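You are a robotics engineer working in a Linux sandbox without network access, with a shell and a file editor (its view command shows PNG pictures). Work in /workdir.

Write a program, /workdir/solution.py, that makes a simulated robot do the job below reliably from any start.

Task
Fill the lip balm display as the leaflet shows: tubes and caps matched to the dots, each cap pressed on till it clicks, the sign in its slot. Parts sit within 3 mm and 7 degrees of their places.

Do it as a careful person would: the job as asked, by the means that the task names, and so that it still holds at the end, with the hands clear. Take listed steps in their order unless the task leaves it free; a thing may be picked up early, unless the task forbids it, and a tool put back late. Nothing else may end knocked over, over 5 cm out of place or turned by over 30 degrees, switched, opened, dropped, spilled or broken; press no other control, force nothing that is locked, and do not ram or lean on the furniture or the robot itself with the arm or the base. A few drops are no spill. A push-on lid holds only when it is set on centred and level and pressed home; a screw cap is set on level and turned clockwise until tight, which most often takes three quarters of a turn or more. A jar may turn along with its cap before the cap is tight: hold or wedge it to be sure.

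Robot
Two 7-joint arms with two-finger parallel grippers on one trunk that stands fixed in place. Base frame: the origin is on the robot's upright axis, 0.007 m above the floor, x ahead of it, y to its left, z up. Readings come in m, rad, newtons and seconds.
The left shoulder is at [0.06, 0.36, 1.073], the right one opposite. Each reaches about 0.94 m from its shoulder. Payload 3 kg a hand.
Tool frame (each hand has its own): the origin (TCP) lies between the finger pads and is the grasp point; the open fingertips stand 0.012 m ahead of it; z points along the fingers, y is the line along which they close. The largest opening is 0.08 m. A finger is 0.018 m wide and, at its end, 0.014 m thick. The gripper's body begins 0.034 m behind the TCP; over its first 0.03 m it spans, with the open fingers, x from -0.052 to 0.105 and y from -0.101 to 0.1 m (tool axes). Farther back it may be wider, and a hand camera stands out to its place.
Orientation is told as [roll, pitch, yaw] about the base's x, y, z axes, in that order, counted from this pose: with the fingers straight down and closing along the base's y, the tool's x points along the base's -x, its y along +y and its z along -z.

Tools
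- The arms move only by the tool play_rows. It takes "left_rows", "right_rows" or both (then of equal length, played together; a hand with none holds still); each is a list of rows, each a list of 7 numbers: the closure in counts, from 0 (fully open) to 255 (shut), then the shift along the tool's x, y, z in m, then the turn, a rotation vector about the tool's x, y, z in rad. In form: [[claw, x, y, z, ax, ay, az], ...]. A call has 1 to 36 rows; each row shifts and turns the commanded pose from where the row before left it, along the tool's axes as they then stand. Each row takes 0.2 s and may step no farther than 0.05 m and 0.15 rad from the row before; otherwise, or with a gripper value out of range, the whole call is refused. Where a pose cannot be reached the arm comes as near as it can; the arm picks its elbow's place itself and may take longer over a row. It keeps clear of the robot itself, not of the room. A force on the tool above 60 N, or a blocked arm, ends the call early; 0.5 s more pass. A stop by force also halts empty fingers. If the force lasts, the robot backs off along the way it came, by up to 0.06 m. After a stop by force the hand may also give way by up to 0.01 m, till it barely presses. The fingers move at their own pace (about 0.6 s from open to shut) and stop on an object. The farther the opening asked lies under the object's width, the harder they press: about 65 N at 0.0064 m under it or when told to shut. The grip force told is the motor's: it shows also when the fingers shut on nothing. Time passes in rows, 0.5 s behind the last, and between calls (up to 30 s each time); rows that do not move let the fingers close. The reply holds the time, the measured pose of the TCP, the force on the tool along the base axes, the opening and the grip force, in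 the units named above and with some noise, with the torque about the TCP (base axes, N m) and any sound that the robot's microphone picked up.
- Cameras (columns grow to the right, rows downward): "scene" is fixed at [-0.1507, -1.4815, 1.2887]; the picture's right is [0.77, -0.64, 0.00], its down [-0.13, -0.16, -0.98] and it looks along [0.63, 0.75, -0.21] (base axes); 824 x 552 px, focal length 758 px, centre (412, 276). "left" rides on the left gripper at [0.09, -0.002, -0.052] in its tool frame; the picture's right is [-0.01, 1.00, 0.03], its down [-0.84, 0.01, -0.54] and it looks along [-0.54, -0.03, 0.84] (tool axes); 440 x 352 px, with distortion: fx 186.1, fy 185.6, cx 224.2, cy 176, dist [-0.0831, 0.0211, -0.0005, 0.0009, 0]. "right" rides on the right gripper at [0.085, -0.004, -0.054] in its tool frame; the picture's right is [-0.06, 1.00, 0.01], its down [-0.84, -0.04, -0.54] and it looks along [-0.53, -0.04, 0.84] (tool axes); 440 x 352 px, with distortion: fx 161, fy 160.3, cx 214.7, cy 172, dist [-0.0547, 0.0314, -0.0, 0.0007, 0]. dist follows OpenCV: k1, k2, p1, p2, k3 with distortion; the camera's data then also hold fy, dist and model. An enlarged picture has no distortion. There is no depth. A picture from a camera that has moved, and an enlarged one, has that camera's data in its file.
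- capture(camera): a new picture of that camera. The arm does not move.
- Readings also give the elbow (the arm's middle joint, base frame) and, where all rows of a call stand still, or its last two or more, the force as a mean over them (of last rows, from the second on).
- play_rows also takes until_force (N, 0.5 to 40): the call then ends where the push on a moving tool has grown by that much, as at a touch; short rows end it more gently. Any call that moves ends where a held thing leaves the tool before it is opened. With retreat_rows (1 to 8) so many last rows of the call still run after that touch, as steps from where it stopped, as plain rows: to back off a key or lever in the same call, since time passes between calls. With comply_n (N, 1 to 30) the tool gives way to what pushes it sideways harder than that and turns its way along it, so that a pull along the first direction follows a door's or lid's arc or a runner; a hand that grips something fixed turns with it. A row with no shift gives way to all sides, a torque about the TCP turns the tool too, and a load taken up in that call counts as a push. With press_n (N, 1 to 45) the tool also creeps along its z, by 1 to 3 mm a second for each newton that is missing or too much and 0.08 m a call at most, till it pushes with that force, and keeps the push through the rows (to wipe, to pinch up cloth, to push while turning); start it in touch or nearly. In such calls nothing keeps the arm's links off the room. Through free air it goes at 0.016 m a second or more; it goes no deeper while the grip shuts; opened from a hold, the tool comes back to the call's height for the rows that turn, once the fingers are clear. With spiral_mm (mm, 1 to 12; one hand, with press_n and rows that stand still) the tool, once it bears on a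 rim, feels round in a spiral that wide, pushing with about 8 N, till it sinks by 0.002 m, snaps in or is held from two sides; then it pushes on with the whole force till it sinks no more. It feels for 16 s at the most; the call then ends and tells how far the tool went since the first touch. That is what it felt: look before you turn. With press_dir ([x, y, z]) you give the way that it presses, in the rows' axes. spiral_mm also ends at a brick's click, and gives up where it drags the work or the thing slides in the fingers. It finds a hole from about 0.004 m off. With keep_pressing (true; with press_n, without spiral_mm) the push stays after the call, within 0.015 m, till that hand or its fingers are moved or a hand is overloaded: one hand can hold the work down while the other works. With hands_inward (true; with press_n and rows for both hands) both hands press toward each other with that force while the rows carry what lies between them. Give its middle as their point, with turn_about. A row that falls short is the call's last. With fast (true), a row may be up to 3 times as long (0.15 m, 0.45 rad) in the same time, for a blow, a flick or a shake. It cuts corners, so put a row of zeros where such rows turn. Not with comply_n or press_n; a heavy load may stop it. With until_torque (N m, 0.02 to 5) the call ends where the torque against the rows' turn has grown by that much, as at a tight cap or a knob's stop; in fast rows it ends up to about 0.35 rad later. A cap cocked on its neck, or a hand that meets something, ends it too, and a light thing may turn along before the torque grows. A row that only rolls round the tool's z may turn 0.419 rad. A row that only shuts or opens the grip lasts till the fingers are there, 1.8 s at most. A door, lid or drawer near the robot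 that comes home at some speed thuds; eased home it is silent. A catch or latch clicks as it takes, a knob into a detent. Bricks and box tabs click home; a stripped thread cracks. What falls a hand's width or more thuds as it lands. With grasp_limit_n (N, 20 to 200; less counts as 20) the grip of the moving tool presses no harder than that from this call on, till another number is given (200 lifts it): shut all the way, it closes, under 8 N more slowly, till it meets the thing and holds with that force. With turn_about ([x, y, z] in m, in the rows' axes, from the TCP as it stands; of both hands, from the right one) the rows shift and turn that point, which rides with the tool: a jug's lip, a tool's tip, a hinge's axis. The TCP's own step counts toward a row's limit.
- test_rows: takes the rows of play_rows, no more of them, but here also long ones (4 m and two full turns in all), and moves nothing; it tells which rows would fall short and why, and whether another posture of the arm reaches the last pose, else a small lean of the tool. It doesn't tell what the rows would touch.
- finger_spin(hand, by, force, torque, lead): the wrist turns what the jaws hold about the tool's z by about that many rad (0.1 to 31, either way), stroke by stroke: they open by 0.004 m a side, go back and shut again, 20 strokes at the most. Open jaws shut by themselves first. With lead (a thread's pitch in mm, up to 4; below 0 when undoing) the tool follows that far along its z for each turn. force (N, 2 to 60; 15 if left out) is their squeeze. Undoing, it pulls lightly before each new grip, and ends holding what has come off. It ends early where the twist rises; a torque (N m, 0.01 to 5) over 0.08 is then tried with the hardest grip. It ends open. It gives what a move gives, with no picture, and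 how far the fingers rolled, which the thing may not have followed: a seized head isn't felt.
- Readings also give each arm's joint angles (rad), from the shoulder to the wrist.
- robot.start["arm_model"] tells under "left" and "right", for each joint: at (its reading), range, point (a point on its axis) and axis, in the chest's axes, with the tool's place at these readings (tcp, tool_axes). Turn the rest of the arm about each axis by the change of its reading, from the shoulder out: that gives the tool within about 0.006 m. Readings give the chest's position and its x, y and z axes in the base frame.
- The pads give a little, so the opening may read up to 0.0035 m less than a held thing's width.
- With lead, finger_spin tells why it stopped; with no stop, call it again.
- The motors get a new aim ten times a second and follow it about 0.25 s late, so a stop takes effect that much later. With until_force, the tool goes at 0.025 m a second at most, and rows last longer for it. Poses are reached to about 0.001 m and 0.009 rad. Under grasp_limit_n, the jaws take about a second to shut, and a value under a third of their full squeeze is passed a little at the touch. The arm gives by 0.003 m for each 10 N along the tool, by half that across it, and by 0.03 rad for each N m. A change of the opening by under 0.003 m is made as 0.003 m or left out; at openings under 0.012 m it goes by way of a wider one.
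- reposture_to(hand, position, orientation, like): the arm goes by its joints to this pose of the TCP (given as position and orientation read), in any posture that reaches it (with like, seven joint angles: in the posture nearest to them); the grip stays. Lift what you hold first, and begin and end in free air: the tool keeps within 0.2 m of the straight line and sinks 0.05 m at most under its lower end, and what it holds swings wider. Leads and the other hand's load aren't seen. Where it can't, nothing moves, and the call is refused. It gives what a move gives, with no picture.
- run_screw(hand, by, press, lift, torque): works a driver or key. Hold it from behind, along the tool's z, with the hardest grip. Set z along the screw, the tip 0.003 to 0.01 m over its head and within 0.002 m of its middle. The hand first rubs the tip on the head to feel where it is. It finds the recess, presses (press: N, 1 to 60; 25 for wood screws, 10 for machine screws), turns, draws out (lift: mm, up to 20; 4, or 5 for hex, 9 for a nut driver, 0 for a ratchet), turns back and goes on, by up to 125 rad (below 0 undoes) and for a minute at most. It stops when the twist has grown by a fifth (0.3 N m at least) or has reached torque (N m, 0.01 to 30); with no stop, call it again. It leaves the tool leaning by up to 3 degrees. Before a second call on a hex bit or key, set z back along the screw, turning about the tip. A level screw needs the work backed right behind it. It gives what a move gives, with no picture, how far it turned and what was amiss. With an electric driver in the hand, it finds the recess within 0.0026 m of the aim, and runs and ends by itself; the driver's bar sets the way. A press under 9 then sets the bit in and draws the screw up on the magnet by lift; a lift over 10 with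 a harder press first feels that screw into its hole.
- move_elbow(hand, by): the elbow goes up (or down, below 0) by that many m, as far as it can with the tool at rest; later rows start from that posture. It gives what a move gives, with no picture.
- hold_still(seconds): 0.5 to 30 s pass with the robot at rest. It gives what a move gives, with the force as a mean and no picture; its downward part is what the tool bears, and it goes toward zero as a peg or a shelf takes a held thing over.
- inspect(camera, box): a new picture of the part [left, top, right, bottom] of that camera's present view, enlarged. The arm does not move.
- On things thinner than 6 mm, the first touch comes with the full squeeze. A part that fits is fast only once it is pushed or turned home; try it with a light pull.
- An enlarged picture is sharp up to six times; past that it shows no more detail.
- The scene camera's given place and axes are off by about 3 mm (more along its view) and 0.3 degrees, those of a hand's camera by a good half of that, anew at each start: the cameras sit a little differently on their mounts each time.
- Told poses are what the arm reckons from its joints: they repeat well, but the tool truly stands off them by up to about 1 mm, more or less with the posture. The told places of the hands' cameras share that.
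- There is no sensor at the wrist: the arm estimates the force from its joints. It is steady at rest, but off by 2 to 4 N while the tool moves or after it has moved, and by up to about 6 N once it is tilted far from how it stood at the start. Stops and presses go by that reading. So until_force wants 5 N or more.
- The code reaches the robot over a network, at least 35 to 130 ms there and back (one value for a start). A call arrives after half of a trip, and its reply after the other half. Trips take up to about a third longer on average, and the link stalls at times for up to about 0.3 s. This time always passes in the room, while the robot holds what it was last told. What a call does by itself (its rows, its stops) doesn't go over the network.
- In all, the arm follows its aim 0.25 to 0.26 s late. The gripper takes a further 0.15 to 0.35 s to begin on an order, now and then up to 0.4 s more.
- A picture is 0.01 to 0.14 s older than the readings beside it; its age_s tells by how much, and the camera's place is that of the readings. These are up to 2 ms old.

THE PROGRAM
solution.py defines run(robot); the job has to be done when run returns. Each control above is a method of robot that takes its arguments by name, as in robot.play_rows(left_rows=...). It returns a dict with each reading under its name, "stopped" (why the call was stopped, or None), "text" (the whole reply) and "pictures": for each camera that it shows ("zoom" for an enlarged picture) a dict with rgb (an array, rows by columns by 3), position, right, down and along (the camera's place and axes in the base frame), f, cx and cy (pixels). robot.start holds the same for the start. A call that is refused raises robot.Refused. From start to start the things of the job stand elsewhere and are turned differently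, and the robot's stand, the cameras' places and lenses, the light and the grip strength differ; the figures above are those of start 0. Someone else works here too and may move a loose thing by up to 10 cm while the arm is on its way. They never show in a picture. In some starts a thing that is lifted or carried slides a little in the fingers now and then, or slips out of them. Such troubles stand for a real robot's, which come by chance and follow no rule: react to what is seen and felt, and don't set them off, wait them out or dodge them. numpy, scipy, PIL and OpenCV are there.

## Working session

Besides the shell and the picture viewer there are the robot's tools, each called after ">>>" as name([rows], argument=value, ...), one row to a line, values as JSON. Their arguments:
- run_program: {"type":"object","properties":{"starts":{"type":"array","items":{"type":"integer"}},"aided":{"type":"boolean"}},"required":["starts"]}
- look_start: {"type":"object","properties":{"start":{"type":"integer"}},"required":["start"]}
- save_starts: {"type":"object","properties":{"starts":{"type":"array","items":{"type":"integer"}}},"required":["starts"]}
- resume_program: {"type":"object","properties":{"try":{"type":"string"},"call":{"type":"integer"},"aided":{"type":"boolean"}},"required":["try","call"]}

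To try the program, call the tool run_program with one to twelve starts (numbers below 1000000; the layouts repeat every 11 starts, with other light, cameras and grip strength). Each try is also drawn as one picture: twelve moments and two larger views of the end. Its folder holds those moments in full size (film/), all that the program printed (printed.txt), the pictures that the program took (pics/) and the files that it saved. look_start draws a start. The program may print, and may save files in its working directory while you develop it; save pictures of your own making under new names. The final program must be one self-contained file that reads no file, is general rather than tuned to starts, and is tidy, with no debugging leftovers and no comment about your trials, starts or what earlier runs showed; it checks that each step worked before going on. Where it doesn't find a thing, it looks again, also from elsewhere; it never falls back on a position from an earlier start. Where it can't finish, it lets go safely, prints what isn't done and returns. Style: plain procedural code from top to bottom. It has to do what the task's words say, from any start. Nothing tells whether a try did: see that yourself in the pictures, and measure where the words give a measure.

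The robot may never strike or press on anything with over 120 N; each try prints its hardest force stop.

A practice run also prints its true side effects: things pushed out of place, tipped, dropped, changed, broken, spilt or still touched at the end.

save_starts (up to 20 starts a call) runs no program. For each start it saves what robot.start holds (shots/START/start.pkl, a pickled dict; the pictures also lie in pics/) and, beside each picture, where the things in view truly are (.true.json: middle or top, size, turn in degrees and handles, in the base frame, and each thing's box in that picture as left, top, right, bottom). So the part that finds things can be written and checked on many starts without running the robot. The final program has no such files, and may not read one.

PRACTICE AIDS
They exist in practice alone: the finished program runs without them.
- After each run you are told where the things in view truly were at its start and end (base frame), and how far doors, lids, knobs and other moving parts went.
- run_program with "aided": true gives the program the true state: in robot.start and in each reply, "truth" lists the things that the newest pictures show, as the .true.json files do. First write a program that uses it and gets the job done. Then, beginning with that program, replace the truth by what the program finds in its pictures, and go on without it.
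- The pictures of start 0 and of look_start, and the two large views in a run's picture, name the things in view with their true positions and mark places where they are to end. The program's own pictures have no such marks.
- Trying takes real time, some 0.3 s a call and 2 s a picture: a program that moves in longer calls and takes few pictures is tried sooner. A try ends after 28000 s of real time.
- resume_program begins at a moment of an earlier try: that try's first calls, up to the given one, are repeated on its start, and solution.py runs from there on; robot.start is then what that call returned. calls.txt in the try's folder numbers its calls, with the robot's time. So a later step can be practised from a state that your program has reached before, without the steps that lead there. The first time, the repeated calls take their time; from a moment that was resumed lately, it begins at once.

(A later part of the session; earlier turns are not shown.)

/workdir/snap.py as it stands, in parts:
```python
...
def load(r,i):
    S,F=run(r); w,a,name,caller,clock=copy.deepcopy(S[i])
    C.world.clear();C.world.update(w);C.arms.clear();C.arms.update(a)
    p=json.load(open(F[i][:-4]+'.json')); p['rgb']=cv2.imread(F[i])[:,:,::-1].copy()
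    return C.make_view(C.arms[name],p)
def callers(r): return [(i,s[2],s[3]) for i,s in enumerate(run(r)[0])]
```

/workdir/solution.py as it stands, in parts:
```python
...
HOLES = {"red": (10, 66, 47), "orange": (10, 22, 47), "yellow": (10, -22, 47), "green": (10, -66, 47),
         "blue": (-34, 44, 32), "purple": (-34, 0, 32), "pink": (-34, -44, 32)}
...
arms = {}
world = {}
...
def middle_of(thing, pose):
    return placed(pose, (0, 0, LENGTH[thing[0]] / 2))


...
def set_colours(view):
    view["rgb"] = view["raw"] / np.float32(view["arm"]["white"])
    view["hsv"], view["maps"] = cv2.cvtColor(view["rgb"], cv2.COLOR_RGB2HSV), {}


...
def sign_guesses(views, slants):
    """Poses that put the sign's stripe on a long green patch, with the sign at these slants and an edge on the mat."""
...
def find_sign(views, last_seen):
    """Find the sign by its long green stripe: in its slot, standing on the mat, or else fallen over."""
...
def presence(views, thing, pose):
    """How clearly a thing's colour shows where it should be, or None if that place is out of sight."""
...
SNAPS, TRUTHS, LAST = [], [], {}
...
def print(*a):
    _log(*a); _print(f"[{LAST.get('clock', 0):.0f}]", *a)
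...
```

```bash
cd /workdir && cat src/p8_sign.py src/p8_tfallen.py src/p9_job.py
```

```text
# ---------------------------------------------------------------- putting in the sign

def pick_sign(robot):
    """Pinch the sign and draw it straight up.  If it binds in its holder, ease it to and fro."""
    cost, arm, grasp, in_hand = plan_sign()
    if cost == np.inf:
        raise RuntimeError("no grasp was found for the sign")
    approach(robot, arm, SIGN, grasp, SIGN_PICK_OPENING)
    grip(robot, arm, SIGN, in_hand)
    pinch, backward = arm["aim"], world["loose"].pop(SIGN)[1][:, 0]
    for ease in (0, 0.003, -0.003, 0.006):
        start = shifted(pinch, ease * backward)
        play(robot, arm, [start, shifted(start, 0.018 * UP)], 0.004, still=2)
        if arm["width"] < 3.2 * MM and arm["at"][0][2] > pinch[0][2] + 0.014:
            return
    play(robot, arm, [pinch], 0.004)
    let_go(robot, arm, SIGN_PICK_OPENING)
    raise RuntimeError("the sign sticks in its holder")


def watch(robot, watcher, point):
    """Put the free hand's camera in front of the sign that has its lower edge at this point."""
    place = point + (-0.255, watcher["side"] * 0.11, 0.135)
    watcher["claw"] = 0
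    travel(robot, watcher, (place, tool_axes(np.arctan2(*(point - place)[1::-1]), 0.25)))


def view_of_sign(robot, arm, pose):
    """A picture of the sign and the stand.  Its camera is shifted to agree with the stand's known pose."""
    view = look_at(robot, arm, [(STAND, world["stand"]), (SIGN, pose)], 0.008)
    seen, share = fit_pose([view], STAND, world["stand"], 0.003, (0, 0, 0.01), 0.004)
    if share < 0.5:
        raise RuntimeError("the stand is not seen")
    view["eye"] = view["eye"] + seat_of(SIGN)[0] - placed(seen, (SLOT_X, 0, SLOT_TOP - SLOT_DEPTH))
    return view


def measure_sign_in_hand(arm, view):
    """Find from the front how the sign sits between the pads, which may have let it slide or turn."""
    before, hidden = held_pose(arm), hidden_test(SIGN)
    x, y, z = before[1].T

    def adjusted(pose, numbers):
        return shifted(turned_about(pose, arm["at"][0], numbers[2] * x), numbers[0] * y + numbers[1] * z)

    results = []
    for swing, slide in product((0, -10, 10, -20, 20, -32, 32), (0, -8, -16, 6)):
        start = adjusted(before, (0, slide * MM, swing * DEG))
        numbers, share, _ = fit_outline([view], lambda n, _: sign_outline(adjusted(start, n), view, True),
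                                        (0.006, 0.005, 0.1), 0.01, hidden)
        results.append((share, adjusted(start, numbers)))
        if share > 0.7:
            break
    share, pose = max(results, key=lambda each: each[0])
    if share < 0.4:
        raise RuntimeError("the sign is not seen in the hand")
    arm["in_hand"] = in_frame(arm["at"], pose)


def near_end(arm):
    """Which of the held sign's ends is on the side of the hand's camera: 1 for the left one, -1 for the right one."""
    return np.sign(arm["in_hand"][1][0, 1])


def measure_near_end(arm, view):
    """Correct the sign's place across its face by the end that the holding hand sees edge on."""
    before, end = held_pose(arm), near_end(arm) * SIGN_HALF_LENGTH
    x = before[1][:, 0]

    def outline(numbers, _):
        return [line(*placed(shifted(before, (numbers[0] + face * numbers[1]) * x), [(face, end, 1), (face, end, 6)]),
                     face * x, "light", 10) for face in (-1.2, 1.2)]

    if abs((view["eye"] - before[0]) @ before[1][:, 1]) > size(SIGN_HALF_LENGTH + 8):
        numbers, share, count = fit_outline([view], outline, (1.5 * MM, 0.2 * MM), 0.003, hidden_test(SIGN))
        if share > 0.7 and count > 12:
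            arm["in_hand"] = in_frame(arm["at"], shifted(before, numbers[0] * x))


def corner_depths(robot, arm):
    """Look how deep in the slot the held sign's two lower corners are."""
    measure_sign_in_hand(arm, view_of_sign(robot, other_arm(arm), held_pose(arm)))
    ends = placed(held_pose(arm), [(0, -SIGN_HALF_LENGTH, 0), (0, SIGN_HALF_LENGTH, 0)])
    return slot_entry(0, 0)[0][2] - ends[:, 2]


def hand_over(robot, giver):
    """Pass the sign to the other hand in free air."""
    taker = other_arm(giver)
    park(robot, taker)
    travel(robot, giver, tool_holding((np.array([0.69, 0, world["mat"]]), np.eye(3)), giver["in_hand"]))
    watch(robot, taker, held_pose(giver)[0])
    measure_sign_in_hand(giver, look_at(robot, taker, [(SIGN, held_pose(giver))], 0.025))
    park(robot, taker)
    _, in_hand = plan_take_over(giver)
    if in_hand is None:
        raise RuntimeError("there is no room for the other hand on the sign")
    grasp = tool_holding(held_pose(giver), in_hand)
    taker["claw"] = claw_for(SIGN_OPENING)
    travel(robot, taker, drawn_back(grasp, 0.05))
    play(robot, taker, [grasp], 0.004, until_force=8)
    if np.linalg.norm(taker["at"][0] - grasp[0]) > 4 * MM:
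        raise RuntimeError("the other hand did not reach the sign")
    grip(robot, taker, SIGN, in_hand)
    let_go(robot, giver, SIGN_OPENING)
    move(robot, giver, [drawn_back(giver["aim"], 0.05)], 0.01)
    park(robot, giver)


def carry_sign(robot, arm):
    """Bring the held sign over its slot, with the other hand watching.  Returns the lean that the reach calls for."""
    park(robot, other_arm(arm))
    for _ in range(3):
        cost, lean = best_lean(arm, arm["in_hand"], obstacles(seat_of(SIGN)[0], SIGN))
        if cost == np.inf:
            break
        travel(robot, arm, tool_holding(slot_entry(lean, 0), arm["in_hand"]))
        if check_stand(look_at(robot, arm, [(STAND, world["stand"])], 0.04)):
            move(robot, arm, [tool_holding(slot_entry(lean, -0.03), arm["in_hand"])], 0.02)
            watch(robot, other_arm(arm), seat_of(SIGN)[0])
            corner_depths(robot, arm)
            return lean
    raise RuntimeError("the slot is out of reach")


def enter_slot(robot, arm, lean, aside):
    """Put one corner into the slot, bring it to the slot's end, then level the sign and lower it.

    Returns whether it went in; if not, it is lifted clear again.
    """
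    dip, depth = near_end(arm) * 4 * DEG, depth_at(lean)
    move(robot, arm, [tool_holding(slot_entry(lean, -0.008, dip, 0.003), arm["in_hand"])], 0.01)
    view = look_at(robot, arm, [(STAND, world["stand"])])
    if not check_stand(view):
        raise RuntimeError("the stand has moved")
    corner_depths(robot, arm)
    measure_near_end(arm, view)
    start = shifted(slot_entry(lean, -0.003, dip, 0.003), aside * world["stand"][1][:, 0])
    move(robot, arm, [tool_holding(shifted(start, 0.002 * UP), arm["in_hand"])])
    corner = (0, near_end(arm) * SIGN_HALF_LENGTH, 0)
    play(robot, arm, [shifted(arm["aim"], placed(start, corner) - placed(held_pose(arm), corner))], still=2)
    as_aimed = in_frame(arm["aim"], slot_entry(lean, -0.003, dip, 0.003))

    def go(*entries, **options):
        play(robot, arm, [tool_holding(slot_entry(lean, *entry), as_aimed) for entry in entries], 0.004, **options)

    go((0.005, dip, 0.003), until_force=6)
    depths = corner_depths(robot, arm)
    if depths.max() > 2.5 * MM:
        go((0.005, dip, -0.8 * MM), (0.006, dip / 2, -0.8 * MM))
        go((min(depth, 0.009),), (depth + 0.003 * (lean < 4 * DEG),), until_force=7)
        depths = corner_depths(robot, arm)
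        if depths.min() > 0.5 * depth and depths.max() > depth - 4 * MM:
            return True
    move(robot, arm, [shifted(arm["aim"], (max(depths.max(), 0) + 0.008) * start[1][:, 2])], 0.01)
    return False


def insert_sign(robot, arm):
    """Stand the held sign in its slot and let go."""
    lean = carry_sign(robot, arm)
    if not any(enter_slot(robot, arm, lean, aside * MM) for aside in (0, 0, -1.3, 1.3, -2.6, 2.6)):
        raise RuntimeError("the sign would not go into its slot")
    world["loose"][SIGN] = held_pose(arm)
    let_go(robot, arm, SIGN_OPENING)
    move(robot, arm, [shifted(arm["aim"], 0.035 * slot_entry(lean, 0)[1][:, 2])], 0.01)


def confirm_sign(robot, watcher):
    """Look whether the sign stands right in its slot.  If not it stays a loose thing, to be taken again."""
    pose, share = fit_in_slot([view_of_sign(robot, watcher, world["loose"][SIGN])])
    if share < 0.45:
        raise RuntimeError("the sign is not seen in its slot")
    world["loose"][SIGN] = pose
    if is_in_place(SIGN, pose):
        del world["loose"][SIGN]
        world["done"].add(SIGN)


def stand_sign_down(robot, arm):
    """Lower the held sign onto a free place of the mat and let go."""
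    tool = tool_holding((free_place(SIGN), np.eye(3)), arm["in_hand"])
    travel(robot, arm, tool)
    lower_till_touch(robot, arm, arm["aim"][0][2] - tool[0][2] + 0.005, 6)
    let_go(robot, arm, SIGN_OPENING)
    rise(robot, arm, 0.035)


# ---------------------------------------------------------------- a sign that has fallen over
# It is too thin to take off the mat.  So it is pushed, stripe first, along a lane that runs slantwise to the
# table's front edge, till one corner sticks out and the right hand can pinch it by its faces.

def lane():
    """The middle and the axes of the sign as it lies at the lane's start, beside the stand."""
    return world["stand"][0] + (-0.07, -0.23, MM), yawed(-30 * DEG) @ turn([0, -90 * DEG, 0])


def off_lane(pose):
    """By what angle and distance the lying sign misses the lane."""
    _, aside, along = (middle_of(SIGN, pose) - lane()[0]) @ lane()[1]
    return abs(wrap(np.arctan2(*(lane()[1].T @ pose[1])[1:, 2]))), np.hypot(aside, min(along, 0.1 * along))


def pushes(pose):
    """The ways to shift the lying sign as (own cost, its poses on the way, the fingertips' path).

    It is pushed by an edge, off the middle for turning it.  If it lies on something it is dragged by its face.
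    """
    middle, shares = middle_of(SIGN, pose), np.linspace(0, 1, 5)
    drag = np.outer(shares, 0.08 * unit((lane()[0] - middle) * (1, 1, 0)))
    options = [(0.1, [shifted(pose, each) for each in drag], middle + drag)]
    if placed(pose, bounds_of(SIGN))[:, 2].max() > world["mat"] + 0.007:
        return options
    halves = size((0, SIGN_HALF_LENGTH, SIGN_HEIGHT / 2))
    for axis, way, off, distance in product((1, 2), (-1, 1), (0, -0.4, 0.4, -0.8, 0.8), (0.02, 0.04, 0.07)):
        inward = way * unit(pose[1][:, axis] * (1, 1, 0))
        lever = off * halves[3 - axis]
        tips = lever * np.cross(inward, UP) - (halves[axis] + 0.013) * inward + (world["mat"] - middle[2]) * UP
        poses, path = [], [middle + tips - 0.013 * inward]
        for gone in shares * distance:
            angle = lever * gone / (halves @ halves)
            shift = gone * yawed(angle / 2) @ inward
            poses.append(shifted(turned_about(pose, middle, angle * UP), shift))
            path.append(middle + shift + yawed(angle) @ tips)
        options.append((0.0, poses, np.array(path)))
    return options


def overlap(pose, spots):
    """How many of the spots the lying sign would run into."""
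    local = np.abs((spots - middle_of(SIGN, pose)) * (1, 1, 0) @ pose[1][:, 1:])
    return np.sum(np.all(local < size((SIGN_HALF_LENGTH + 4, SIGN_HEIGHT / 2 + 4)), axis=1))


def plan_push(pose):
    """The push that brings the sign nearest to its lane: (cost, arm, the tool's path, where the sign ends)."""
    spots = obstacles(middle_of(SIGN, pose), SIGN)
    in_the_way, rated = np.concatenate([spots[:, :3], world["clutter"]]), []
    for own, poses, path in pushes(pose):
        angle, distance = off_lane(poses[-1])
        crowding = max(overlap(each, in_the_way) for each in poses) - overlap(pose, in_the_way)
        rated.append((own + 0.15 * angle + distance + min(0.001 * crowding, 0.15), poses[-1], path))
    best = np.inf, None, None, None
    for own, end, path in sorted(rated, key=lambda each: each[0]):
        for tilt, spin, arm in product((0, 15, -15, -30, -45), range(0, 360, 20), arms.values()):
            cost = own + 0.0002 * abs(tilt)
            if cost < best[0]:
                axes = tool_axes(spin * DEG, tilt * DEG)
                tools = [(point - axes @ (np.sign(tilt) * 0.006, 0, 0.0122), axes) for point in path]
                cost += 0.003 * max(pose_cost(arm, tool, 0.0, spots) for tool in tools)
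                best = min(best, (cost, arm, tools, end), key=lambda each: each[0])
    return best


def slide_fingertips(robot, arm, path, width):
    """Set the fingertips down at the path's start and draw them along it under a light push."""
    park(robot, other_arm(arm))
    arm["claw"] = claw_for(width)
    travel(robot, arm, path[0])
    move(robot, arm, [shifted(path[0], 0.025 * UP)], 0.03)
    if not lower_till_touch(robot, arm, 0.037, 6) or abs(arm["at"][0][2] - path[0][0][2]) > 0.006:
        mark_bump(arm, width)
        raise RuntimeError("the fingertips did not come down where they should")
    path = [shifted(each, (arm["aim"][0][2] - each[0][2]) * UP) for each in path]
    play(robot, arm, path[:1] * 3 + path, 0.008, still=1, press_n=9, press_dir=(-UP @ arm["aim"][1]).tolist())
    arm["aim"] = arm["at"][0], arm["aim"][1]
    rise(robot, arm, 0.03)


def feel_table_edge(robot, arm, y):
    """The x of the table's front edge, found by a light touch with the shut fingers."""
    start = np.array([WORK_AREA[0][0], y, world["mat"] - 0.008]), tool_axes(0)
    park(robot, other_arm(arm))
    arm["claw"] = 255
    travel(robot, arm, start)
    move(robot, arm, [shifted(start, 0.035 * UP)], 0.03)
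    if lower_till_touch(robot, arm, 0.035, 6) or not play(robot, arm, [shifted(start, (0.17, 0, 0))], 0.003, until_force=7):
        raise RuntimeError("the table's edge was not found")
    edge = arm["at"][0][0] + PAD_HALF_WIDTH * MM
    move(robot, arm, [shifted(arm["aim"], (-0.008, 0, 0)), shifted(arm["aim"], (-0.008, 0, 0.04))], 0.02)
    return edge


def pinch_overhang(robot, arm, grasp, in_hand):
    """Come in level from in front of the table and lift the sign by its corner."""
    park(robot, other_arm(arm))
    park(robot, arm)
    arm["claw"], start = claw_for(0.056), drawn_back(grasp, 0.04)
    travel(robot, arm, start)
    if lower_till_touch(robot, arm, arm["aim"][0][2] - start[0][2], 12) or play(robot, arm, [grasp], 0.004, until_force=8):
        raise RuntimeError("the hand met something at the table's edge")
    grip(robot, arm, SIGN, in_hand)
    del world["loose"][SIGN]
    park(robot, arm)


def recover_sign(robot):
    """Take the fallen sign one stage on: toward its lane, along it to the table's edge, or into the hand."""
    pose, arm = world["loose"][SIGN], arms["right"]
    middle, (_, axes), (angle, distance) = middle_of(SIGN, pose), lane(), off_lane(pose)
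    world["surveyed"] = False
    if angle > 15 * DEG or distance > 0.04:
        _, arm, path, end = plan_push(pose)
        if arm is None:
            raise RuntimeError("the fallen sign is out of reach")
        slide_fingertips(robot, arm, path, 0.0)
        world["loose"][SIGN] = end
        return
    forward, in_hand = axes[:, 2], grasp_at((0, 22 - SIGN_HALF_LENGTH, PINCH_HEIGHT), tool_axes(90 * DEG))
    in_lane = np.r_[middle[:2], world["mat"] + 2 * MM] - size(SIGN_HEIGHT / 2) * forward, axes
    grasp = tool_holding(in_lane, in_hand)
    if world["table_edge"] is None:
        world["table_edge"] = feel_table_edge(robot, arm, (grasp[0] + (0.52 - grasp[0][0]) * forward / forward[0])[1])
    to_go = (world["table_edge"] - 0.02 - grasp[0][0]) / forward[0]
    if to_go < 0.005:
        pinch_overhang(robot, arm, shifted(grasp, max(to_go, 0) * forward), in_hand)
    else:
        tips = in_lane[0] + 0.0102 * UP, tool_axes(-30 * DEG)
        slide_fingertips(robot, arm, [shifted(tips, each * forward) for each in (-0.032, to_go - 0.008)], 0.06)
        world["loose"][SIGN] = shifted(in_lane, to_go * forward)


# ---------------------------------------------------------------- the job

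def is_finished(thing):
    return thing in world["done"] and (thing[0] != "cap" or thing in world["clicked"])


def unfinished():
    """What is still to do in each of the leaflet's steps, leaving out the steps that are complete."""
    steps = [[thing for thing in step if not is_finished(thing)] for step in LEAFLET_STEPS]
    return [step for step in steps if step]


def work_on(robot, things):
    """Take one of these things a stage further toward its place."""
    holder = next((arm for arm in arms.values() if arm["held"]), None)
    unpressed = [thing for thing in things if thing in world["done"]]
    found = [thing for thing in things if thing in world["loose"]]
    if holder and holder["held"] == SIGN:
        at_slot, _ = best_lean(holder, holder["in_hand"], obstacles(seat_of(SIGN)[0], SIGN))
        if at_slot > least_slot_cost() + HANDOVER_COST:
            hand_over(robot, holder)
        else:
            insert_sign(robot, holder)
            confirm_sign(robot, other_arm(holder))
    elif holder and holder["held"] in things and holder["tries_left"]:
        holder["tries_left"] -= 1
        fit_part(robot, holder)
    elif holder:
        set_down(robot, holder)
    elif unpressed:
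        press_cap(robot, unpressed[0])
    elif found == [SIGN] and angle_between(world["loose"][SIGN][1][:, 2], UP) < 25 * DEG:
        pick_sign(robot)
    elif found == [SIGN]:
        recover_sign(robot)
    elif found:
        pick_part(robot, sorted(found, key=lambda thing: thing not in world["relayed"]))
    else:
        raise RuntimeError("not found: " + ", ".join(named(thing) for thing in things))


def draw_back(robot):
    """Lift both hands and take them back from the work."""
    for arm in sorted(arms.values(), key=lambda each: each["at"][0][0]):
        try:
            park(robot, arm)
        except (RuntimeError, robot.Refused) as trouble:
            print("Trouble while drawing back:", trouble)


def run(robot):
    # The mat's height and the kit's scale begin as rough guesses, which the first survey replaces.
    world.update(mat=0.75, scale=1.0, stand=None, table_edge=None, surveyed=False, far=0.0, clicks=0,
                 loose={}, done=set(), clicked=set(), relayed=[], missed=[], bumps=[])
    start_arms(robot)
    fewest_left, stages, troubles = np.inf, 0, 0
    while stages < 40 and troubles < 10:
        try:
            if not world["surveyed"]:
                for arm in arms.values():
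                    if not arm["camera_shift"].any() and not arm["held"]:
                        calibrate_camera(robot, arm)
                survey(robot)
            if not unfinished():
                break
            work_on(robot, unfinished()[0])
        except (RuntimeError, robot.Refused) as trouble:
            print("Trouble:", trouble)
            world["surveyed"], troubles = False, troubles + 1
            draw_back(robot)
        stages += 1
        if sum(map(len, unfinished())) < fewest_left:
            fewest_left, stages, troubles = sum(map(len, unfinished())), 0, 0
    for arm in arms.values():
        try:
            if arm["held"] == SIGN:
                stand_sign_down(robot, arm)
            elif arm["held"]:
                set_down(robot, arm)
        except (RuntimeError, robot.Refused) as trouble:
            print("Trouble while setting down:", trouble)
    draw_back(robot)
    missing = [named(thing) for step in unfinished() for thing in step]
    print("Not done: " + ", ".join(missing) if missing else "The display is filled.")
```

```bash
cd /workdir && cat src/debug.py; cat src/fresh.txt; cat src/signdrop.txt; cat snap.py; cat build.sh; cat t_flat.py
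```

```text
# ================================================================ DEBUG (not part of the final program)
import pickle, time, traceback, copy
np.set_printoptions(precision=2, suppress=True, linewidth=200)
SNAPS, TRUTHS, LAST = [], [], {}
LOG, MOVES = open('log.txt', 'w'), open('moves.txt', 'w')
_print = print
def _log(*a): _print(f"[{LAST.get('clock', 0):.0f}]", *a, file=LOG, flush=True)
def print(*a):
    _log(*a); _print(f"[{LAST.get('clock', 0):.0f}]", *a)
_note = note
def note(reply):
    LAST['clock'], LAST['reply'] = reply['clock'], reply
    if 'truth' in reply: LAST['truth'] = reply['truth']
    first = reply['text'].split('\n')
    odd = [l for l in first if any(k in l.lower() for k in ('snap', 'click', 'thud', 'sound', 'short', 'left the', 'leaves', 'crack', 'heard'))]
    if odd: _log('   REPLY', [l[:200] for l in odd])
    elif reply['stopped'] and 'force on the tool changed' not in reply['stopped']: _log('   STOP', reply['stopped'])
    _note(reply)
_look = look
def look(robot, arm, points, margin=0.01):
    v = _look(robot, arm, points, margin)
    SNAPS.append(copy.deepcopy(({k: x for k, x in world.items() if k != 'views'}, arms, arm['name'], traceback.extract_stack()[-3].name + '>' + traceback.extract_stack()[-2].name, LAST.get('clock'))))
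    TRUTHS.append(LAST.get('truth'))
    return v
def _wrap(name, show):
    f = globals()[name]
    def g(*a, **k):
        r = f(*a, **k)
        try:
            s = show(r, *a, **k)
            if s: _log(name, f'#{len(SNAPS) - 1}', s)
        except Exception as e: _log(name, 'show failed', repr(e))
        return r
    globals()[name] = g
def _survey_errors():
    T = LAST.get('all', {})
    out = []
    for th, p in world['loose'].items():
        c = placed(p, (0, 0, LENGTH[th[0]] / 2))
        ts = [np.array(t['centre']) for t in T.values() if th[0] in t['name']]
        if ts:
            e = min(np.linalg.norm(c - t) for t in ts)
            if e > 0.003: out.append((th, round(float(e) * 1e3, 1)))
    return out
def _tool(arm, pose):
    if pose is None: return 'None'
    z = pose[1][:, 2]
    return f"{arm['name']} p={pose[0] * 1e3} spin={np.degrees(sum(wrist_turn(arm, pose))):.0f} tilt={np.degrees(angle_between(z, -UP)):.0f} stretch={stretch(arm, pose[0], z):.3f}"
def _inhand(arm):
    p, R = arm['in_hand']; return f"in_hand={p * 1e3} ang={np.degrees(np.arctan2(R[0, 2], -R[2, 2])):.1f}"
_wrap('calibrate_camera', lambda r, robot, arm: f"{arm['name']} {arm['camera_shift'] * 1e3}")
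_survey = survey
def survey(robot):
    LAST['all'] = {}
    _survey(robot)
_wrap('survey', lambda r, robot: f"mat={world['mat']:.4f} k={world['scale']:.4f} stand={world['stand'][0] * 1e3} {np.degrees(yaw_of(world['stand'][1])):.1f} loose={len(world['loose'])} lying={[t for t, p in world['loose'].items() if not is_upright(p)]} errors={_survey_errors()}")
_wrap('plan_part', lambda r, thing, goal: f"{thing} {'mat' if goal[0][0] else 'seat'} cost={r[0]:.1f} {_tool(r[1], r[2])}")
_wrap('plan_press', lambda r, cap: f"{cap} cost={r[0]:.1f} {_tool(r[1], r[2])}")
_wrap('plan_sign', lambda r: f"cost={r[0]:.1f} {_tool(r[1], r[2])} {r[3][0] * 1e3} slot={best_lean(r[1], r[3], obstacles(seat_of(SIGN)[0], SIGN))}")
_wrap('take', lambda r, robot, arm, thing, in_hand=None: f"{thing} w={arm['width'] * 1e3:.1f} {_inhand(arm)}")
def _err(thing, pose):
    T = LAST.get('truth')
    if not T: return ''
    T = T['things'] if isinstance(T, dict) else T
    c = placed(pose, (0, 0, LENGTH[thing[0]] / 2))
    T = [t for t in T if thing[0] in t['name']]
    if not T: return ' no truth'
    t = min(T, key=lambda t: np.linalg.norm(c - t['centre']))
    return f" err={(c - t['centre']) * 1e3} true tilt={t.get('tilt')} mine={np.degrees(angle_between(pose[1][:, 2], UP)):.1f}"
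_wrap('measure_in_hand', lambda r, arm, view: f'{r} ' + _inhand(arm) + _err(arm['held'], held_pose(arm)))
_wrap('measure_sign_in_hand', lambda r, arm, view: f"{_inhand(arm)}" + _err(SIGN, held_pose(arm)))
_wrap('measure_near_end', lambda r, arm, view: f"{_inhand(arm)}")
_wrap('corner_depths', lambda r, robot, arm: f"{r * 1e3} at {(held_pose(arm)[0] - slot_entry(0, 0)[0]) @ world['stand'][1] * 1e3} F={arm['force']}")
_wrap('plan_take_over', lambda r, giver: f"cost={r[0]:.1f} {_tool(other_arm(giver), tool_holding(held_pose(giver), r[1]))} giver {_tool(giver, giver['at'])}")
_wrap('hand_over', lambda r, robot, giver: f"w={other_arm(giver)['width']}")
_wrap('enter_slot', lambda r, robot, arm, lean, aside: f"{r} lean={lean / DEG:.0f} aside={aside}")
_wrap('line_up', lambda r, robot, arm: f"off={(held_pose(arm)[0] - r) * 1e3} vs seat={(r - mouth_of(arm['held'])) * 1e3} {_tool(arm, arm['at'])}")
_wrap('push_in', lambda r, robot, arm, mouth, depth: f"{r} off={(held_pose(arm)[0] - mouth) / world['scale'] * 1e3} F={arm['force']}")
_wrap('find_things', lambda r, views, last: f'{r:.2f} views={len(views)}')
_wrap('set_down', lambda r, robot, arm: f"{world['loose'][world['relayed'][-1]][0] * 1e3}")
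_wrap('insert_sign', lambda r, robot, arm: f"{(world['loose'][SIGN][0] - seat_of(SIGN)[0]) @ world['stand'][1] * 1e3} F={arm['force']}")
_wrap('pick_sign', lambda r, robot: str([(a['width'], a['force']) for a in arms.values() if a['held']]))
_wrap('find_clutter', lambda r, views: f'{len(r)}')
_wrap('is_wound_up', lambda r, arm: r and f"{arm['name']} {arm['joints']}")
_wrap('carry_over', lambda r, robot, arm, goals: len(goals) > 1 and f"{r[0][0] * 1e3} axis={r[0][1][:, 2]} {_tool(arm, r[1])}")
def _sg(p): return f"{middle_of(SIGN, p) * 1e3} head={np.degrees(np.arctan2(p[1][1, 2], p[1][0, 2])):.0f} slant={np.degrees(angle_between(p[1][:, 2], UP)):.0f} off={off_lane(p)[0] / DEG:.0f},{off_lane(p)[1] * 1e3:.0f}"
_wrap('plan_push', lambda r, pose: f"{_sg(pose)} cost={r[0]:.3f} {_tool(r[1], r[2][0])} -> {r[2][-1][0] * 1e3} expect {_sg(r[3])}")
_wrap('find_sign', lambda r, views, last: r[0] and not is_upright(r[0]) and f"{r[1]:.2f} {_sg(r[0])}")
_wrap('feel_table_edge', lambda r, robot, arm, y: f"{r:.4f} y={y:.3f}")
_wrap('pinch_overhang', lambda r, robot, arm, grasp, in_hand: f"{grasp[0] * 1e3} w={arm['width']}")
_wrap('feel_in', lambda r, robot, arm: 'spiral')
_wrap('confirm_seated', lambda r, robot, arm, thing: f"{thing} {(r[0] - seat_of(thing)[0]) * 1e3} {np.degrees(r[1][:2, 2])}")
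_wrap('press_cap', lambda r, robot, cap: f"{cap} ok")
_wrap('confirm_sign', lambda r, robot, w: 'done' if SIGN in world['done'] else f"not right {(world['loose'][SIGN][0] - seat_of(SIGN)[0]) * 1e3} {np.degrees(world['loose'][SIGN][1][:2, 2])}")
_play = play
def play(robot, arm, poses, step=0.046, still=0, **options):
    want = (poses or [arm['aim']])[-1]
    try: r = _play(robot, arm, poses, step, still, **options)
    finally:
        rep = LAST['reply']; st = traceback.extract_stack()
        extra = [l for l in rep['text'].split('\n') if not l.startswith(('left_', 'right_', 'clock', 'chest'))]
        _print(f"[{LAST['clock']:.1f}] {'>'.join(s.name for s in st[-4:-1] if s.name != 'g')} {arm['name'][0]} at={arm['at'][0] * 1e3} miss={(arm['at'][0] - want[0]) * 1e3} {np.degrees(Rotation.from_matrix(arm['at'][1] @ want[1].T).as_rotvec()).round(1)} F={arm['force']} T={np.array(rep[arm['name'] + '_ft_torque'])} w={arm['width'] * 1e3:.1f} g={rep[arm['name'] + '_gripper_force']} q={np.array(rep[arm['name'] + '_joint angles'])} {extra}", file=MOVES, flush=True)
    if 'press_n' in options: _log('   press', options['press_n'], arm['force'], arm['at'][0] * 1e3)
    return r
_run = run
class _Robot:
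    def __init__(self, robot): self.robot = robot
    def __getattr__(self, name): return getattr(self.robot, name)
    def inspect(self, **k):
        r = self.robot.inspect(**k)
        LAST['truth'] = T = r.get('truth')
        if T:
            for t in (T['things'] if isinstance(T, dict) else T): LAST.setdefault('all', {})[t['name'], tuple(t['centre'])] = t
        return r
def run(robot):
    t = time.time()
    try: _run(_Robot(robot))
    finally:
        pickle.dump(SNAPS, open('snaps.pkl', 'wb')); pickle.dump(TRUTHS, open('truths.pkl', 'wb')); _log('real', round(time.time() - t), 'cpu', round(time.process_time()), 'pictures', len(SNAPS))
# deliberate drops (development only)
DROPS = {}
_take2 = take
def take(robot, arm, thing, in_hand=None):
    _take2(robot, arm, thing)
    LAST['takes'] = LAST.get('takes', 0) + 1
    if DROPS.get('when', lambda n, thing: False)(LAST['takes'], thing): LAST['drop'] = arm['name']
_travel = travel
def travel(robot, arm, pose):
    LAST['armed'] = LAST.get('drop') == arm['name']
    try: _travel(robot, arm, pose)
    finally: LAST['armed'] = False
def _play_rows(self, **k):
    key = str(LAST.get('drop')) + '_rows'
    if not (LAST.get('armed') and key in k): return self.robot.play_rows(**k)
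    rng = LAST.setdefault('rng', np.random.default_rng(int(world['mat'] * 1e7) + DROPS.get('seed', 0)))
    LAST['drop'] = None
    rows = [list(r) for r in k[key]]
    i = int(rng.integers(1, max(min(len(rows) - 4, 26), 2)))
    rows = rows[:i + 3]
    for r in rows[i:]: r[0] = 170
    r = dict(self.robot.play_rows(**{key: rows + [[170] + [0] * 6] * 2 + [[255] + [0] * 6] * 3}))
    r['stopped'] = 'the held thing left the tool (test)'; r['text'] += '\nthe held thing left the tool (test)'
    _log('DROP at', np.array(r[key[:-5] + '_position']) * 1e3)
    return r
_Robot.play_rows = _play_rows
# resume shim: start afresh from any moment (development only)
LEAFLET_STEPS[:] = [[SIGN]]
_start_arms = start_arms
def start_arms(robot):
    s = dict(robot.robot.start)
    _log(sorted(s))
    s.setdefault('arm_model', {n: {'point': [[0.06, y, 0.0]]} for n, y in (('left', 0.36), ('right', -0.36))})
    s.setdefault('chest position', [0, 0, 1.0729])
    s['pictures'] = {n: robot.capture(camera=n)['pictures'][n] for n in ('left', 'right')}
    robot.start = s
    _start_arms(robot)
    arms['left']['first_joints'] = np.array([0.323, 0.042, 0.096, 2.168, -0.005, 0.932, 0.421])
    arms['right']['first_joints'] = np.array([0.127, -0.379, 0.126, 2.562, 0.056, 0.958, 0.211])
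LEAFLET_STEPS[:] = [[SIGN]]
_pick_sign = pick_sign
def pick_sign(robot):
    _pick_sign(robot)
    if not LAST.get('sign_dropped'):
        LAST['drop'] = next(a['name'] for a in arms.values() if a['held']); LAST['sign_dropped'] = True
"""load(run, i): restore world/arms at picture i of a debug run and return its view."""
import pickle,glob,json,copy,numpy as np,cv2,core as C
from off import draw,grid
np.set_printoptions(precision=2,suppress=True,linewidth=190)
_c={}
def run(r):
    d=(glob.glob(f'runs/{r}') or glob.glob(f'runs/{r}*'))[0]
    if d not in _c: _c[d]=pickle.load(open(d+'/snaps.pkl','rb')),sorted(glob.glob(d+'/pics/*_zoom.png'),key=lambda f:int(f.split('/')[-1].split('_')[0]))
    return _c[d]
def load(r,i):
    S,F=run(r); w,a,name,caller,clock=copy.deepcopy(S[i])
    C.world.clear();C.world.update(w);C.arms.clear();C.arms.update(a)
    p=json.load(open(F[i][:-4]+'.json')); p['rgb']=cv2.imread(F[i])[:,:,::-1].copy()
    return C.make_view(C.arms[name],p)
def callers(r): return [(i,s[2],s[3]) for i,s in enumerate(run(r)[0])]
#!/bin/bash
cd /workdir
cat src/p[0-9]*.py > core.py
cp core.py solution.py
if [ -n "$1" ]; then cat src/$1.py >> solution.py; fi
python3 -m py_compile solution.py
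import signset,snap,core as C,numpy as np,time,cv2,pickle,sys
ims=[]
def one(name,vs,t):
    t0=time.process_time(); pose,share=C.find_sign(vs,None); dt=time.process_time()-t0
    if pose is None: print(name,'NONE',t['centre'],t.get('tilt'),f'{dt:.1f}s'); return
    c=C.middle_of(C.SIGN,pose); z=C.placed(pose,C.bounds_of(C.SIGN))[:,2]
    print(name,f'{share:.2f} {dt:.1f}s err',(c-t['centre'])*1e3,'tilt',round(np.degrees(C.angle_between(pose[1][:,2],C.UP))),t.get('tilt'),'z',(np.array([z.min(),z.max()])-C.world['mat'])*1e3,(np.array(t.get('foot_top_z',[0,0]))-C.world['mat'])*1e3)
for s,run in [(s,'029') for s in range(11)]+[(35,'027')]:
    for n in (12,18) if s==7 else (12,):
        try: vs,t=signset.case(s,run,n)
        except Exception as e: print(s,repr(e)); continue
        one(s,vs,t)
vs=[snap.load('032_start49',i) for i in range(2,14)]; snap.load('032_start49',19); C.world['loose']={}
for v in vs: v['arm']=C.arms[v['arm']['name']]; C.set_colours(v)
one(49,vs,{'centre':[0.782, -0.291, 0.752],'tilt':90,'foot_top_z': [0.751, 0.753]})
```

```bash
cd /workdir && cat > t_tmp.py <<'E'
import snap,core as C,numpy as np,cv2
print(snap.callers('035_start49')[:16])
vs=[snap.load('035_start49',i) for i in range(2,14)]; snap.load('035_start49',31); C.world['loose']={}
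print({n:a['white'] for n,a in C.arms.items()}, C.world['done'])
for v in vs: v['arm']=C.arms[v['arm']['name']]; C.set_colours(v)
pose,share=C.find_sign(vs,None); print(pose,share)
g=C.sign_guesses(vs,[-90,90]); print(len(g))
for x in g: print(C.middle_of(C.SIGN,x), C.presence(vs,C.SIGN,x))
ims=[cv2.resize(np.clip(v['rgb'],0,255).astype(np.uint8)[:,:,::-1],(440,352)) for v in vs]
cv2.imwrite('v/a.png',np.vstack([np.hstack(ims[i:i+3]) for i in range(0,12,3)]))
E
python3 t_tmp.py; diff runs/035_start49/solution.py solution.py | head
```

```text
[(0, 'left', 'g>calibrate_camera'), (1, 'right', 'g>calibrate_camera'), (2, 'right', 'survey>overview'), (3, 'right', 'survey>overview'), (4, 'right', 'survey>overview'), (5, 'left', 'survey>overview'), (6, 'left', 'survey>overview'), (7, 'left', 'survey>overview'), (8, 'left', 'survey>overview'), (9, 'left', 'survey>overview'), (10, 'left', 'survey>overview'), (11, 'right', 'survey>overview'), (12, 'right', 'survey>overview'), (13, 'right', 'survey>overview'), (14, 'left', 'survey>overview'), (15, 'left', 'survey>overview')]
{'left': array([1.07, 1.03, 0.89], dtype=float32), 'right': array([1.07, 1.04, 0.89], dtype=float32)} set()
(array([ 0.81, -0.26,  0.75]), array([[-0.  , -0.68, -0.73],
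       [-0.  ,  0.73, -0.68],
       [ 1.  ,  0.  , -0.01]])) 0.9403409090909091
36
[ 0.91 -0.01  0.75] 0.0
[ 0.87 -0.03  0.75] None
[0.87 0.06 0.75] 0.0
[0.83 0.03 0.75] None
[ 0.75 -0.26  0.75] 0.70392025
[ 0.78 -0.29  0.75] 1.0
[ 0.7  -0.31  0.75] 0.70392025
[ 0.73 -0.34  0.75] 1.0
[ 0.78 -0.29  0.75] 1.0
[ 0.78 -0.29  0.75] 1.0
[ 0.73 -0.35  0.75] 1.0
[ 0.73 -0.34  0.75] 1.0
[ 0.91 -0.01  0.75] 0.0
[ 0.87 -0.03  0.75] None
[0.88 0.06 0.75] 0.0
[0.83 0.04 0.75] None
[ 0.87 -0.03  0.75] 0.04347826
[ 0.91 -0.05  0.75] 0.03448276
[ 0.83 -0.09  0.75] 0.04347826
[ 0.87 -0.12  0.75] 0.03448276
[ 0.87 -0.08  0.75] 0.097826086
[ 0.89 -0.11  0.75] 0.09515035
[ 0.8  -0.12  0.75] 0.097826086
[ 0.82 -0.15  0.75] 0.09515035
[ 0.78 -0.29  0.75] 1.0
[ 0.78 -0.29  0.75] 1.0
[ 0.73 -0.34  0.75] 1.0
[ 0.73 -0.34  0.75] 1.0
[ 0.78 -0.29  0.75] 1.0
[ 0.79 -0.3   0.75] 0.9589041
[ 0.73 -0.34  0.75] 1.0
[ 0.73 -0.35  0.75] 0.9589041
[0.89 0.05 0.75] None
[0.87 0.02 0.75] None
[0.83 0.09 0.75] None
[0.81 0.06 0.75] None
```

View /workdir/v/a.png

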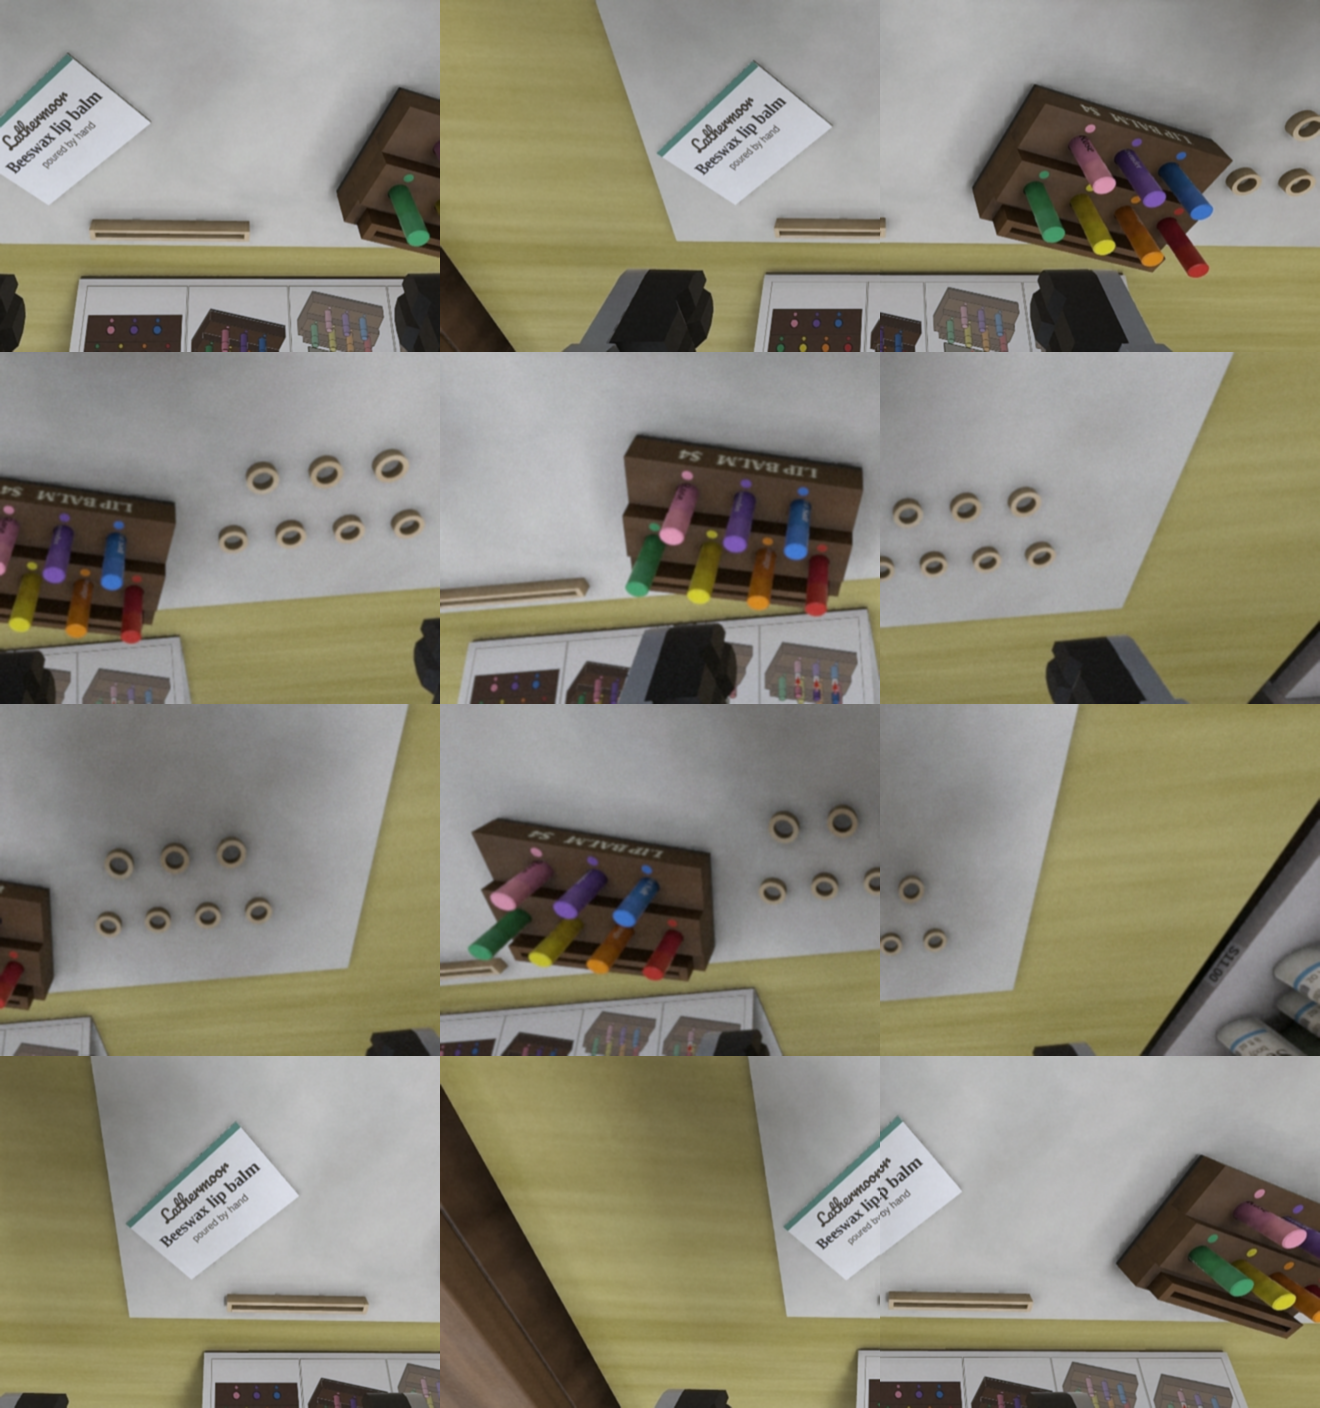

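```bash
cd /workdir && cat >> src/fresh.txt <<'E'
    world['done'] |= {(k, c) for k in ('tube', 'cap') for c in HOLES}
    world['clicked'] |= {('cap', c) for c in HOLES}
E
cat > src/limit.txt <<'E'
# stop after a few troubles (development only)
_draw_back = draw_back
def draw_back(robot):
    LAST['troubles'] = LAST.get('troubles', 0) + 1
    _draw_back(robot)
    if LAST['troubles'] >= 3: raise SystemExit
E
./build.sh debug && cat src/fresh.txt src/limit.txt >> solution.py && tail -30 solution.py
```

```text
    rows = [list(r) for r in k[key]]
    i = int(rng.integers(1, max(min(len(rows) - 4, 26), 2)))
    rows = rows[:i + 3]
    for r in rows[i:]: r[0] = 170
    r = dict(self.robot.play_rows(**{key: rows + [[170] + [0] * 6] * 2 + [[255] + [0] * 6] * 3}))
    r['stopped'] = 'the held thing left the tool (test)'; r['text'] += '\nthe held thing left the tool (test)'
    _log('DROP at', np.array(r[key[:-5] + '_position']) * 1e3)
    return r
_Robot.play_rows = _play_rows
# resume shim: start afresh from any moment (development only)
LEAFLET_STEPS[:] = [[SIGN]]
_start_arms = start_arms
def start_arms(robot):
    s = dict(robot.robot.start)
    _log(sorted(s))
    s.setdefault('arm_model', {n: {'point': [[0.06, y, 0.0]]} for n, y in (('left', 0.36), ('right', -0.36))})
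    s.setdefault('chest position', [0, 0, 1.0729])
    s['pictures'] = {n: robot.capture(camera=n)['pictures'][n] for n in ('left', 'right')}
    robot.start = s
    _start_arms(robot)
    arms['left']['first_joints'] = np.array([0.323, 0.042, 0.096, 2.168, -0.005, 0.932, 0.421])
    arms['right']['first_joints'] = np.array([0.127, -0.379, 0.126, 2.562, 0.056, 0.958, 0.211])
    world['done'] |= {(k, c) for k in ('tube', 'cap') for c in HOLES}
    world['clicked'] |= {('cap', c) for c in HOLES}
# stop after a few troubles (development only)
_draw_back = draw_back
def draw_back(robot):
    LAST['troubles'] = LAST.get('troubles', 0) + 1
    _draw_back(robot)
    if LAST['troubles'] >= 3: raise SystemExit
```

>>> resume_program(try="030_start49", call=425, aided=true)

```text
start 49: the program crashed; ended at 695 s after 22 calls; force stops 0; side effects: none; picture: runs/036_start49/film.png
truly, at the start (base frame, m): lip balm display stand middle [0.806, 0.038, 0.778], turned -108.0 degrees; open lip balm tube middle [0.803, 0.223, 0.781], turned 99.0 degrees; open lip balm tube middle [0.753, 0.185, 0.781], turned -32.0 degrees; open lip balm tube middle [0.806, 0.336, 0.781], turned 117.0 degrees; open lip balm tube middle [0.824, 0.18, 0.781], turned 97.0 degrees; open lip balm tube middle [0.745, 0.255, 0.781], turned 178.0 degrees; open lip balm tube middle [0.826, 0.277, 0.781], turned -143.0 degrees; open lip balm tube middle [0.766, 0.303, 0.781], turned -157.0 degrees; header sign middle [0.865, -0.219, 0.792], turned 90.0 degrees; lip balm cap middle [0.793, -0.163, 0.76], turned -117.0 degrees; lip balm cap middle [0.821, -0.142, 0.76], turned 30.0 degrees; lip balm cap middle [0.801, -0.25, 0.76], turned -165.0 degrees; lip balm cap middle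 [0.746, -0.151, 0.76], turned -77.0 degrees; lip balm cap middle [0.727, -0.203, 0.76], turned -132.0 degrees; lip balm cap middle [0.82, -0.297, 0.76], turned 11.0 degrees; lip balm cap middle [0.756, -0.264, 0.76], turned -61.0 degrees
truly, at the end (base frame, m): lip balm display stand middle [0.81, 0.038, 0.778], turned -108.0 degrees; open lip balm tube middle [0.838, 0.094, 0.806], turned 99.0 degrees; open lip balm tube middle [0.825, 0.055, 0.806], turned -121.0 degrees; open lip balm tube middle [0.813, 0.016, 0.806], turned 107.0 degrees; open lip balm tube middle [0.8, -0.023, 0.806], turned 47.0 degrees; open lip balm tube middle [0.792, 0.087, 0.792], turned -142.0 degrees; open lip balm tube middle [0.78, 0.048, 0.792], turned -84.0 degrees; open lip balm tube middle [0.767, 0.009, 0.792], turned -97.0 degrees; header sign middle [0.782, -0.291, 0.752], turned 133.0 degrees; lip balm cap middle [0.838, 0.094, 0.832], turned 63.0 degrees; lip balm cap middle [0.825, 0.055, 0.832], turned 123.0 degrees; lip balm cap middle [0.813, 0.016, 0.832], turned -146.0 degrees; lip balm cap middle [0.8, -0.023, 0.832], turned -168.0 degrees; lip balm cap middle [0.792, 0.087, 0.818], turned -171.0 degrees; lip balm cap middle [0.78, 0.048, 0.818], turned -37.0 degrees; lip balm cap middle [0.767, 0.009, 0.818], turned -90.0 degrees
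Traceback (most recent call last):
  File "solution.py", line 2350, in run
    try: _run(_Robot(robot))
         ~~~~^^^^^^^^^^^^^^^
  File "solution.py", line 2210, in run
    survey(robot)
    ~~~~~~^^^^^^^
  File "solution.py", line 2261, in g
    r = f(*a, **k)
  File "solution.py", line 2288, in survey
    _survey(robot)
    ~~~~~~~^^^^^^^
  File "solution.py", line 1215, in survey
    if number == 0 or world["stand"] is None and not measure_kit(views):
                                                     ~~~~~~~~~~~^^^^^^^
  File "solution.py", line 846, in measure_kit
    numbers, share, _ = fit_outline([view for view, _, _ in guesses], outline, spread, 0.004, hidden_test(STAND))
                                                                                              ~~~~~~~~~~~^^^^^^^
  File "solution.py", line 262, in hidden_test
    beads, boxes = solids(*left_out)
                   ~~~~~~^^^^^^^^^^^
  File "solution.py", line 224, in solids
    for thing, pose in known_poses().items():
                       ~~~~~~~~~~~^^
  File "solution.py", line 203, in known_poses
    poses = {**world["loose"], **{thing: seat_of(thing) for thing in world["done"]}}
                                         ~~~~~~~^^^^^^^
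  File "solution.py", line 195, in seat_of
    return placed(world["stand"], point), world["stand"][1]
           ~~~~~~^^^^^^^^^^^^^^^^^^^^^^^
  File "solution.py", line 128, in placed
    return pose[0] + size(nominal_mm) @ pose[1].T
           ~~~~^^^
TypeError: 'NoneType' object is not subscriptable
```

```bash
cd /workdir && head -n -2 src/fresh.txt > x && mv x src/fresh.txt && cat >> src/fresh.txt <<'E'
_measure_kit = measure_kit
def measure_kit(views):
    r = _measure_kit(views)
    if r:
        world['done'] |= {(k, c) for k in ('tube', 'cap') for c in HOLES}
        world['clicked'] |= {('cap', c) for c in HOLES}
    return r
E
cat > bf.sh <<'E'
#!/bin/bash
cd /workdir && ./build.sh debug && cat src/fresh.txt src/limit.txt $@ >> solution.py
E
chmod +x bf.sh; ./bf.sh
```

```text
(no output)
```

>>> resume_program(try="030_start49", call=425, aided=true)

```text
start 49: the program ran to its end; ended at 1082 s after 203 calls; force stops 0; side effects: none; picture: runs/037_start49/film.png
truly, at the start (base frame, m): lip balm display stand middle [0.806, 0.038, 0.778], turned -108.0 degrees; open lip balm tube middle [0.803, 0.223, 0.781], turned 99.0 degrees; open lip balm tube middle [0.753, 0.185, 0.781], turned -32.0 degrees; open lip balm tube middle [0.806, 0.336, 0.781], turned 117.0 degrees; open lip balm tube middle [0.824, 0.18, 0.781], turned 97.0 degrees; open lip balm tube middle [0.745, 0.255, 0.781], turned 178.0 degrees; open lip balm tube middle [0.826, 0.277, 0.781], turned -143.0 degrees; open lip balm tube middle [0.766, 0.303, 0.781], turned -157.0 degrees; header sign middle [0.865, -0.219, 0.792], turned 90.0 degrees; lip balm cap middle [0.793, -0.163, 0.76], turned -117.0 degrees; lip balm cap middle [0.821, -0.142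, 0.76], turned 30.0 degrees; lip balm cap middle [0.801, -0.25, 0.76], turned -165.0 degrees; lip balm cap middle [0.746, -0.151, 0.76], turned -77.0 degrees; lip balm cap middle [0.727, -0.203, 0.76], turned -132.0 degrees; lip balm cap middle [0.82, -0.297, 0.76], turned 11.0 degrees; lip balm cap middle [0.756, -0.264, 0.76], turned -61.0 degrees
truly, at the end (base frame, m): lip balm display stand middle [0.778, 0.053, 0.778], turned -112.0 degrees; open lip balm tube middle [0.81, 0.106, 0.806], turned 95.0 degrees; open lip balm tube middle [0.794, 0.068, 0.806], turned -125.0 degrees; open lip balm tube middle [0.779, 0.03, 0.806], turned 102.0 degrees; open lip balm tube middle [0.763, -0.008, 0.806], turned 43.0 degrees; open lip balm tube middle [0.764, 0.103, 0.792], turned -146.0 degrees; open lip balm tube middle [0.749, 0.065, 0.792], turned -88.0 degrees; open lip balm tube middle [0.733, 0.027, 0.792], turned -101.0 degrees; header sign middle [0.565, -0.121, 0.752], turned 60.0 degrees; lip balm cap middle [0.81, 0.106, 0.832], turned 59.0 degrees; lip balm cap middle [0.794, 0.068, 0.832], turned 119.0 degrees; lip balm cap middle [0.779, 0.03, 0.832], turned -150.0 degrees; lip balm cap middle [0.763, -0.008, 0.832], turned -172.0 degrees; lip balm cap middle [0.764, 0.103, 0.818], turned -175.0 degrees; lip balm cap middle [0.749, 0.065, 0.818], turned -41.0 degrees; lip balm cap middle [0.733, 0.027, 0.818], turned -95.0 degrees
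[960] Trouble: the fingertips did not come down where they should
[1019] Trouble: the fingertips did not come down where they should
[1077] Trouble: the fingertips did not come down where they should
```

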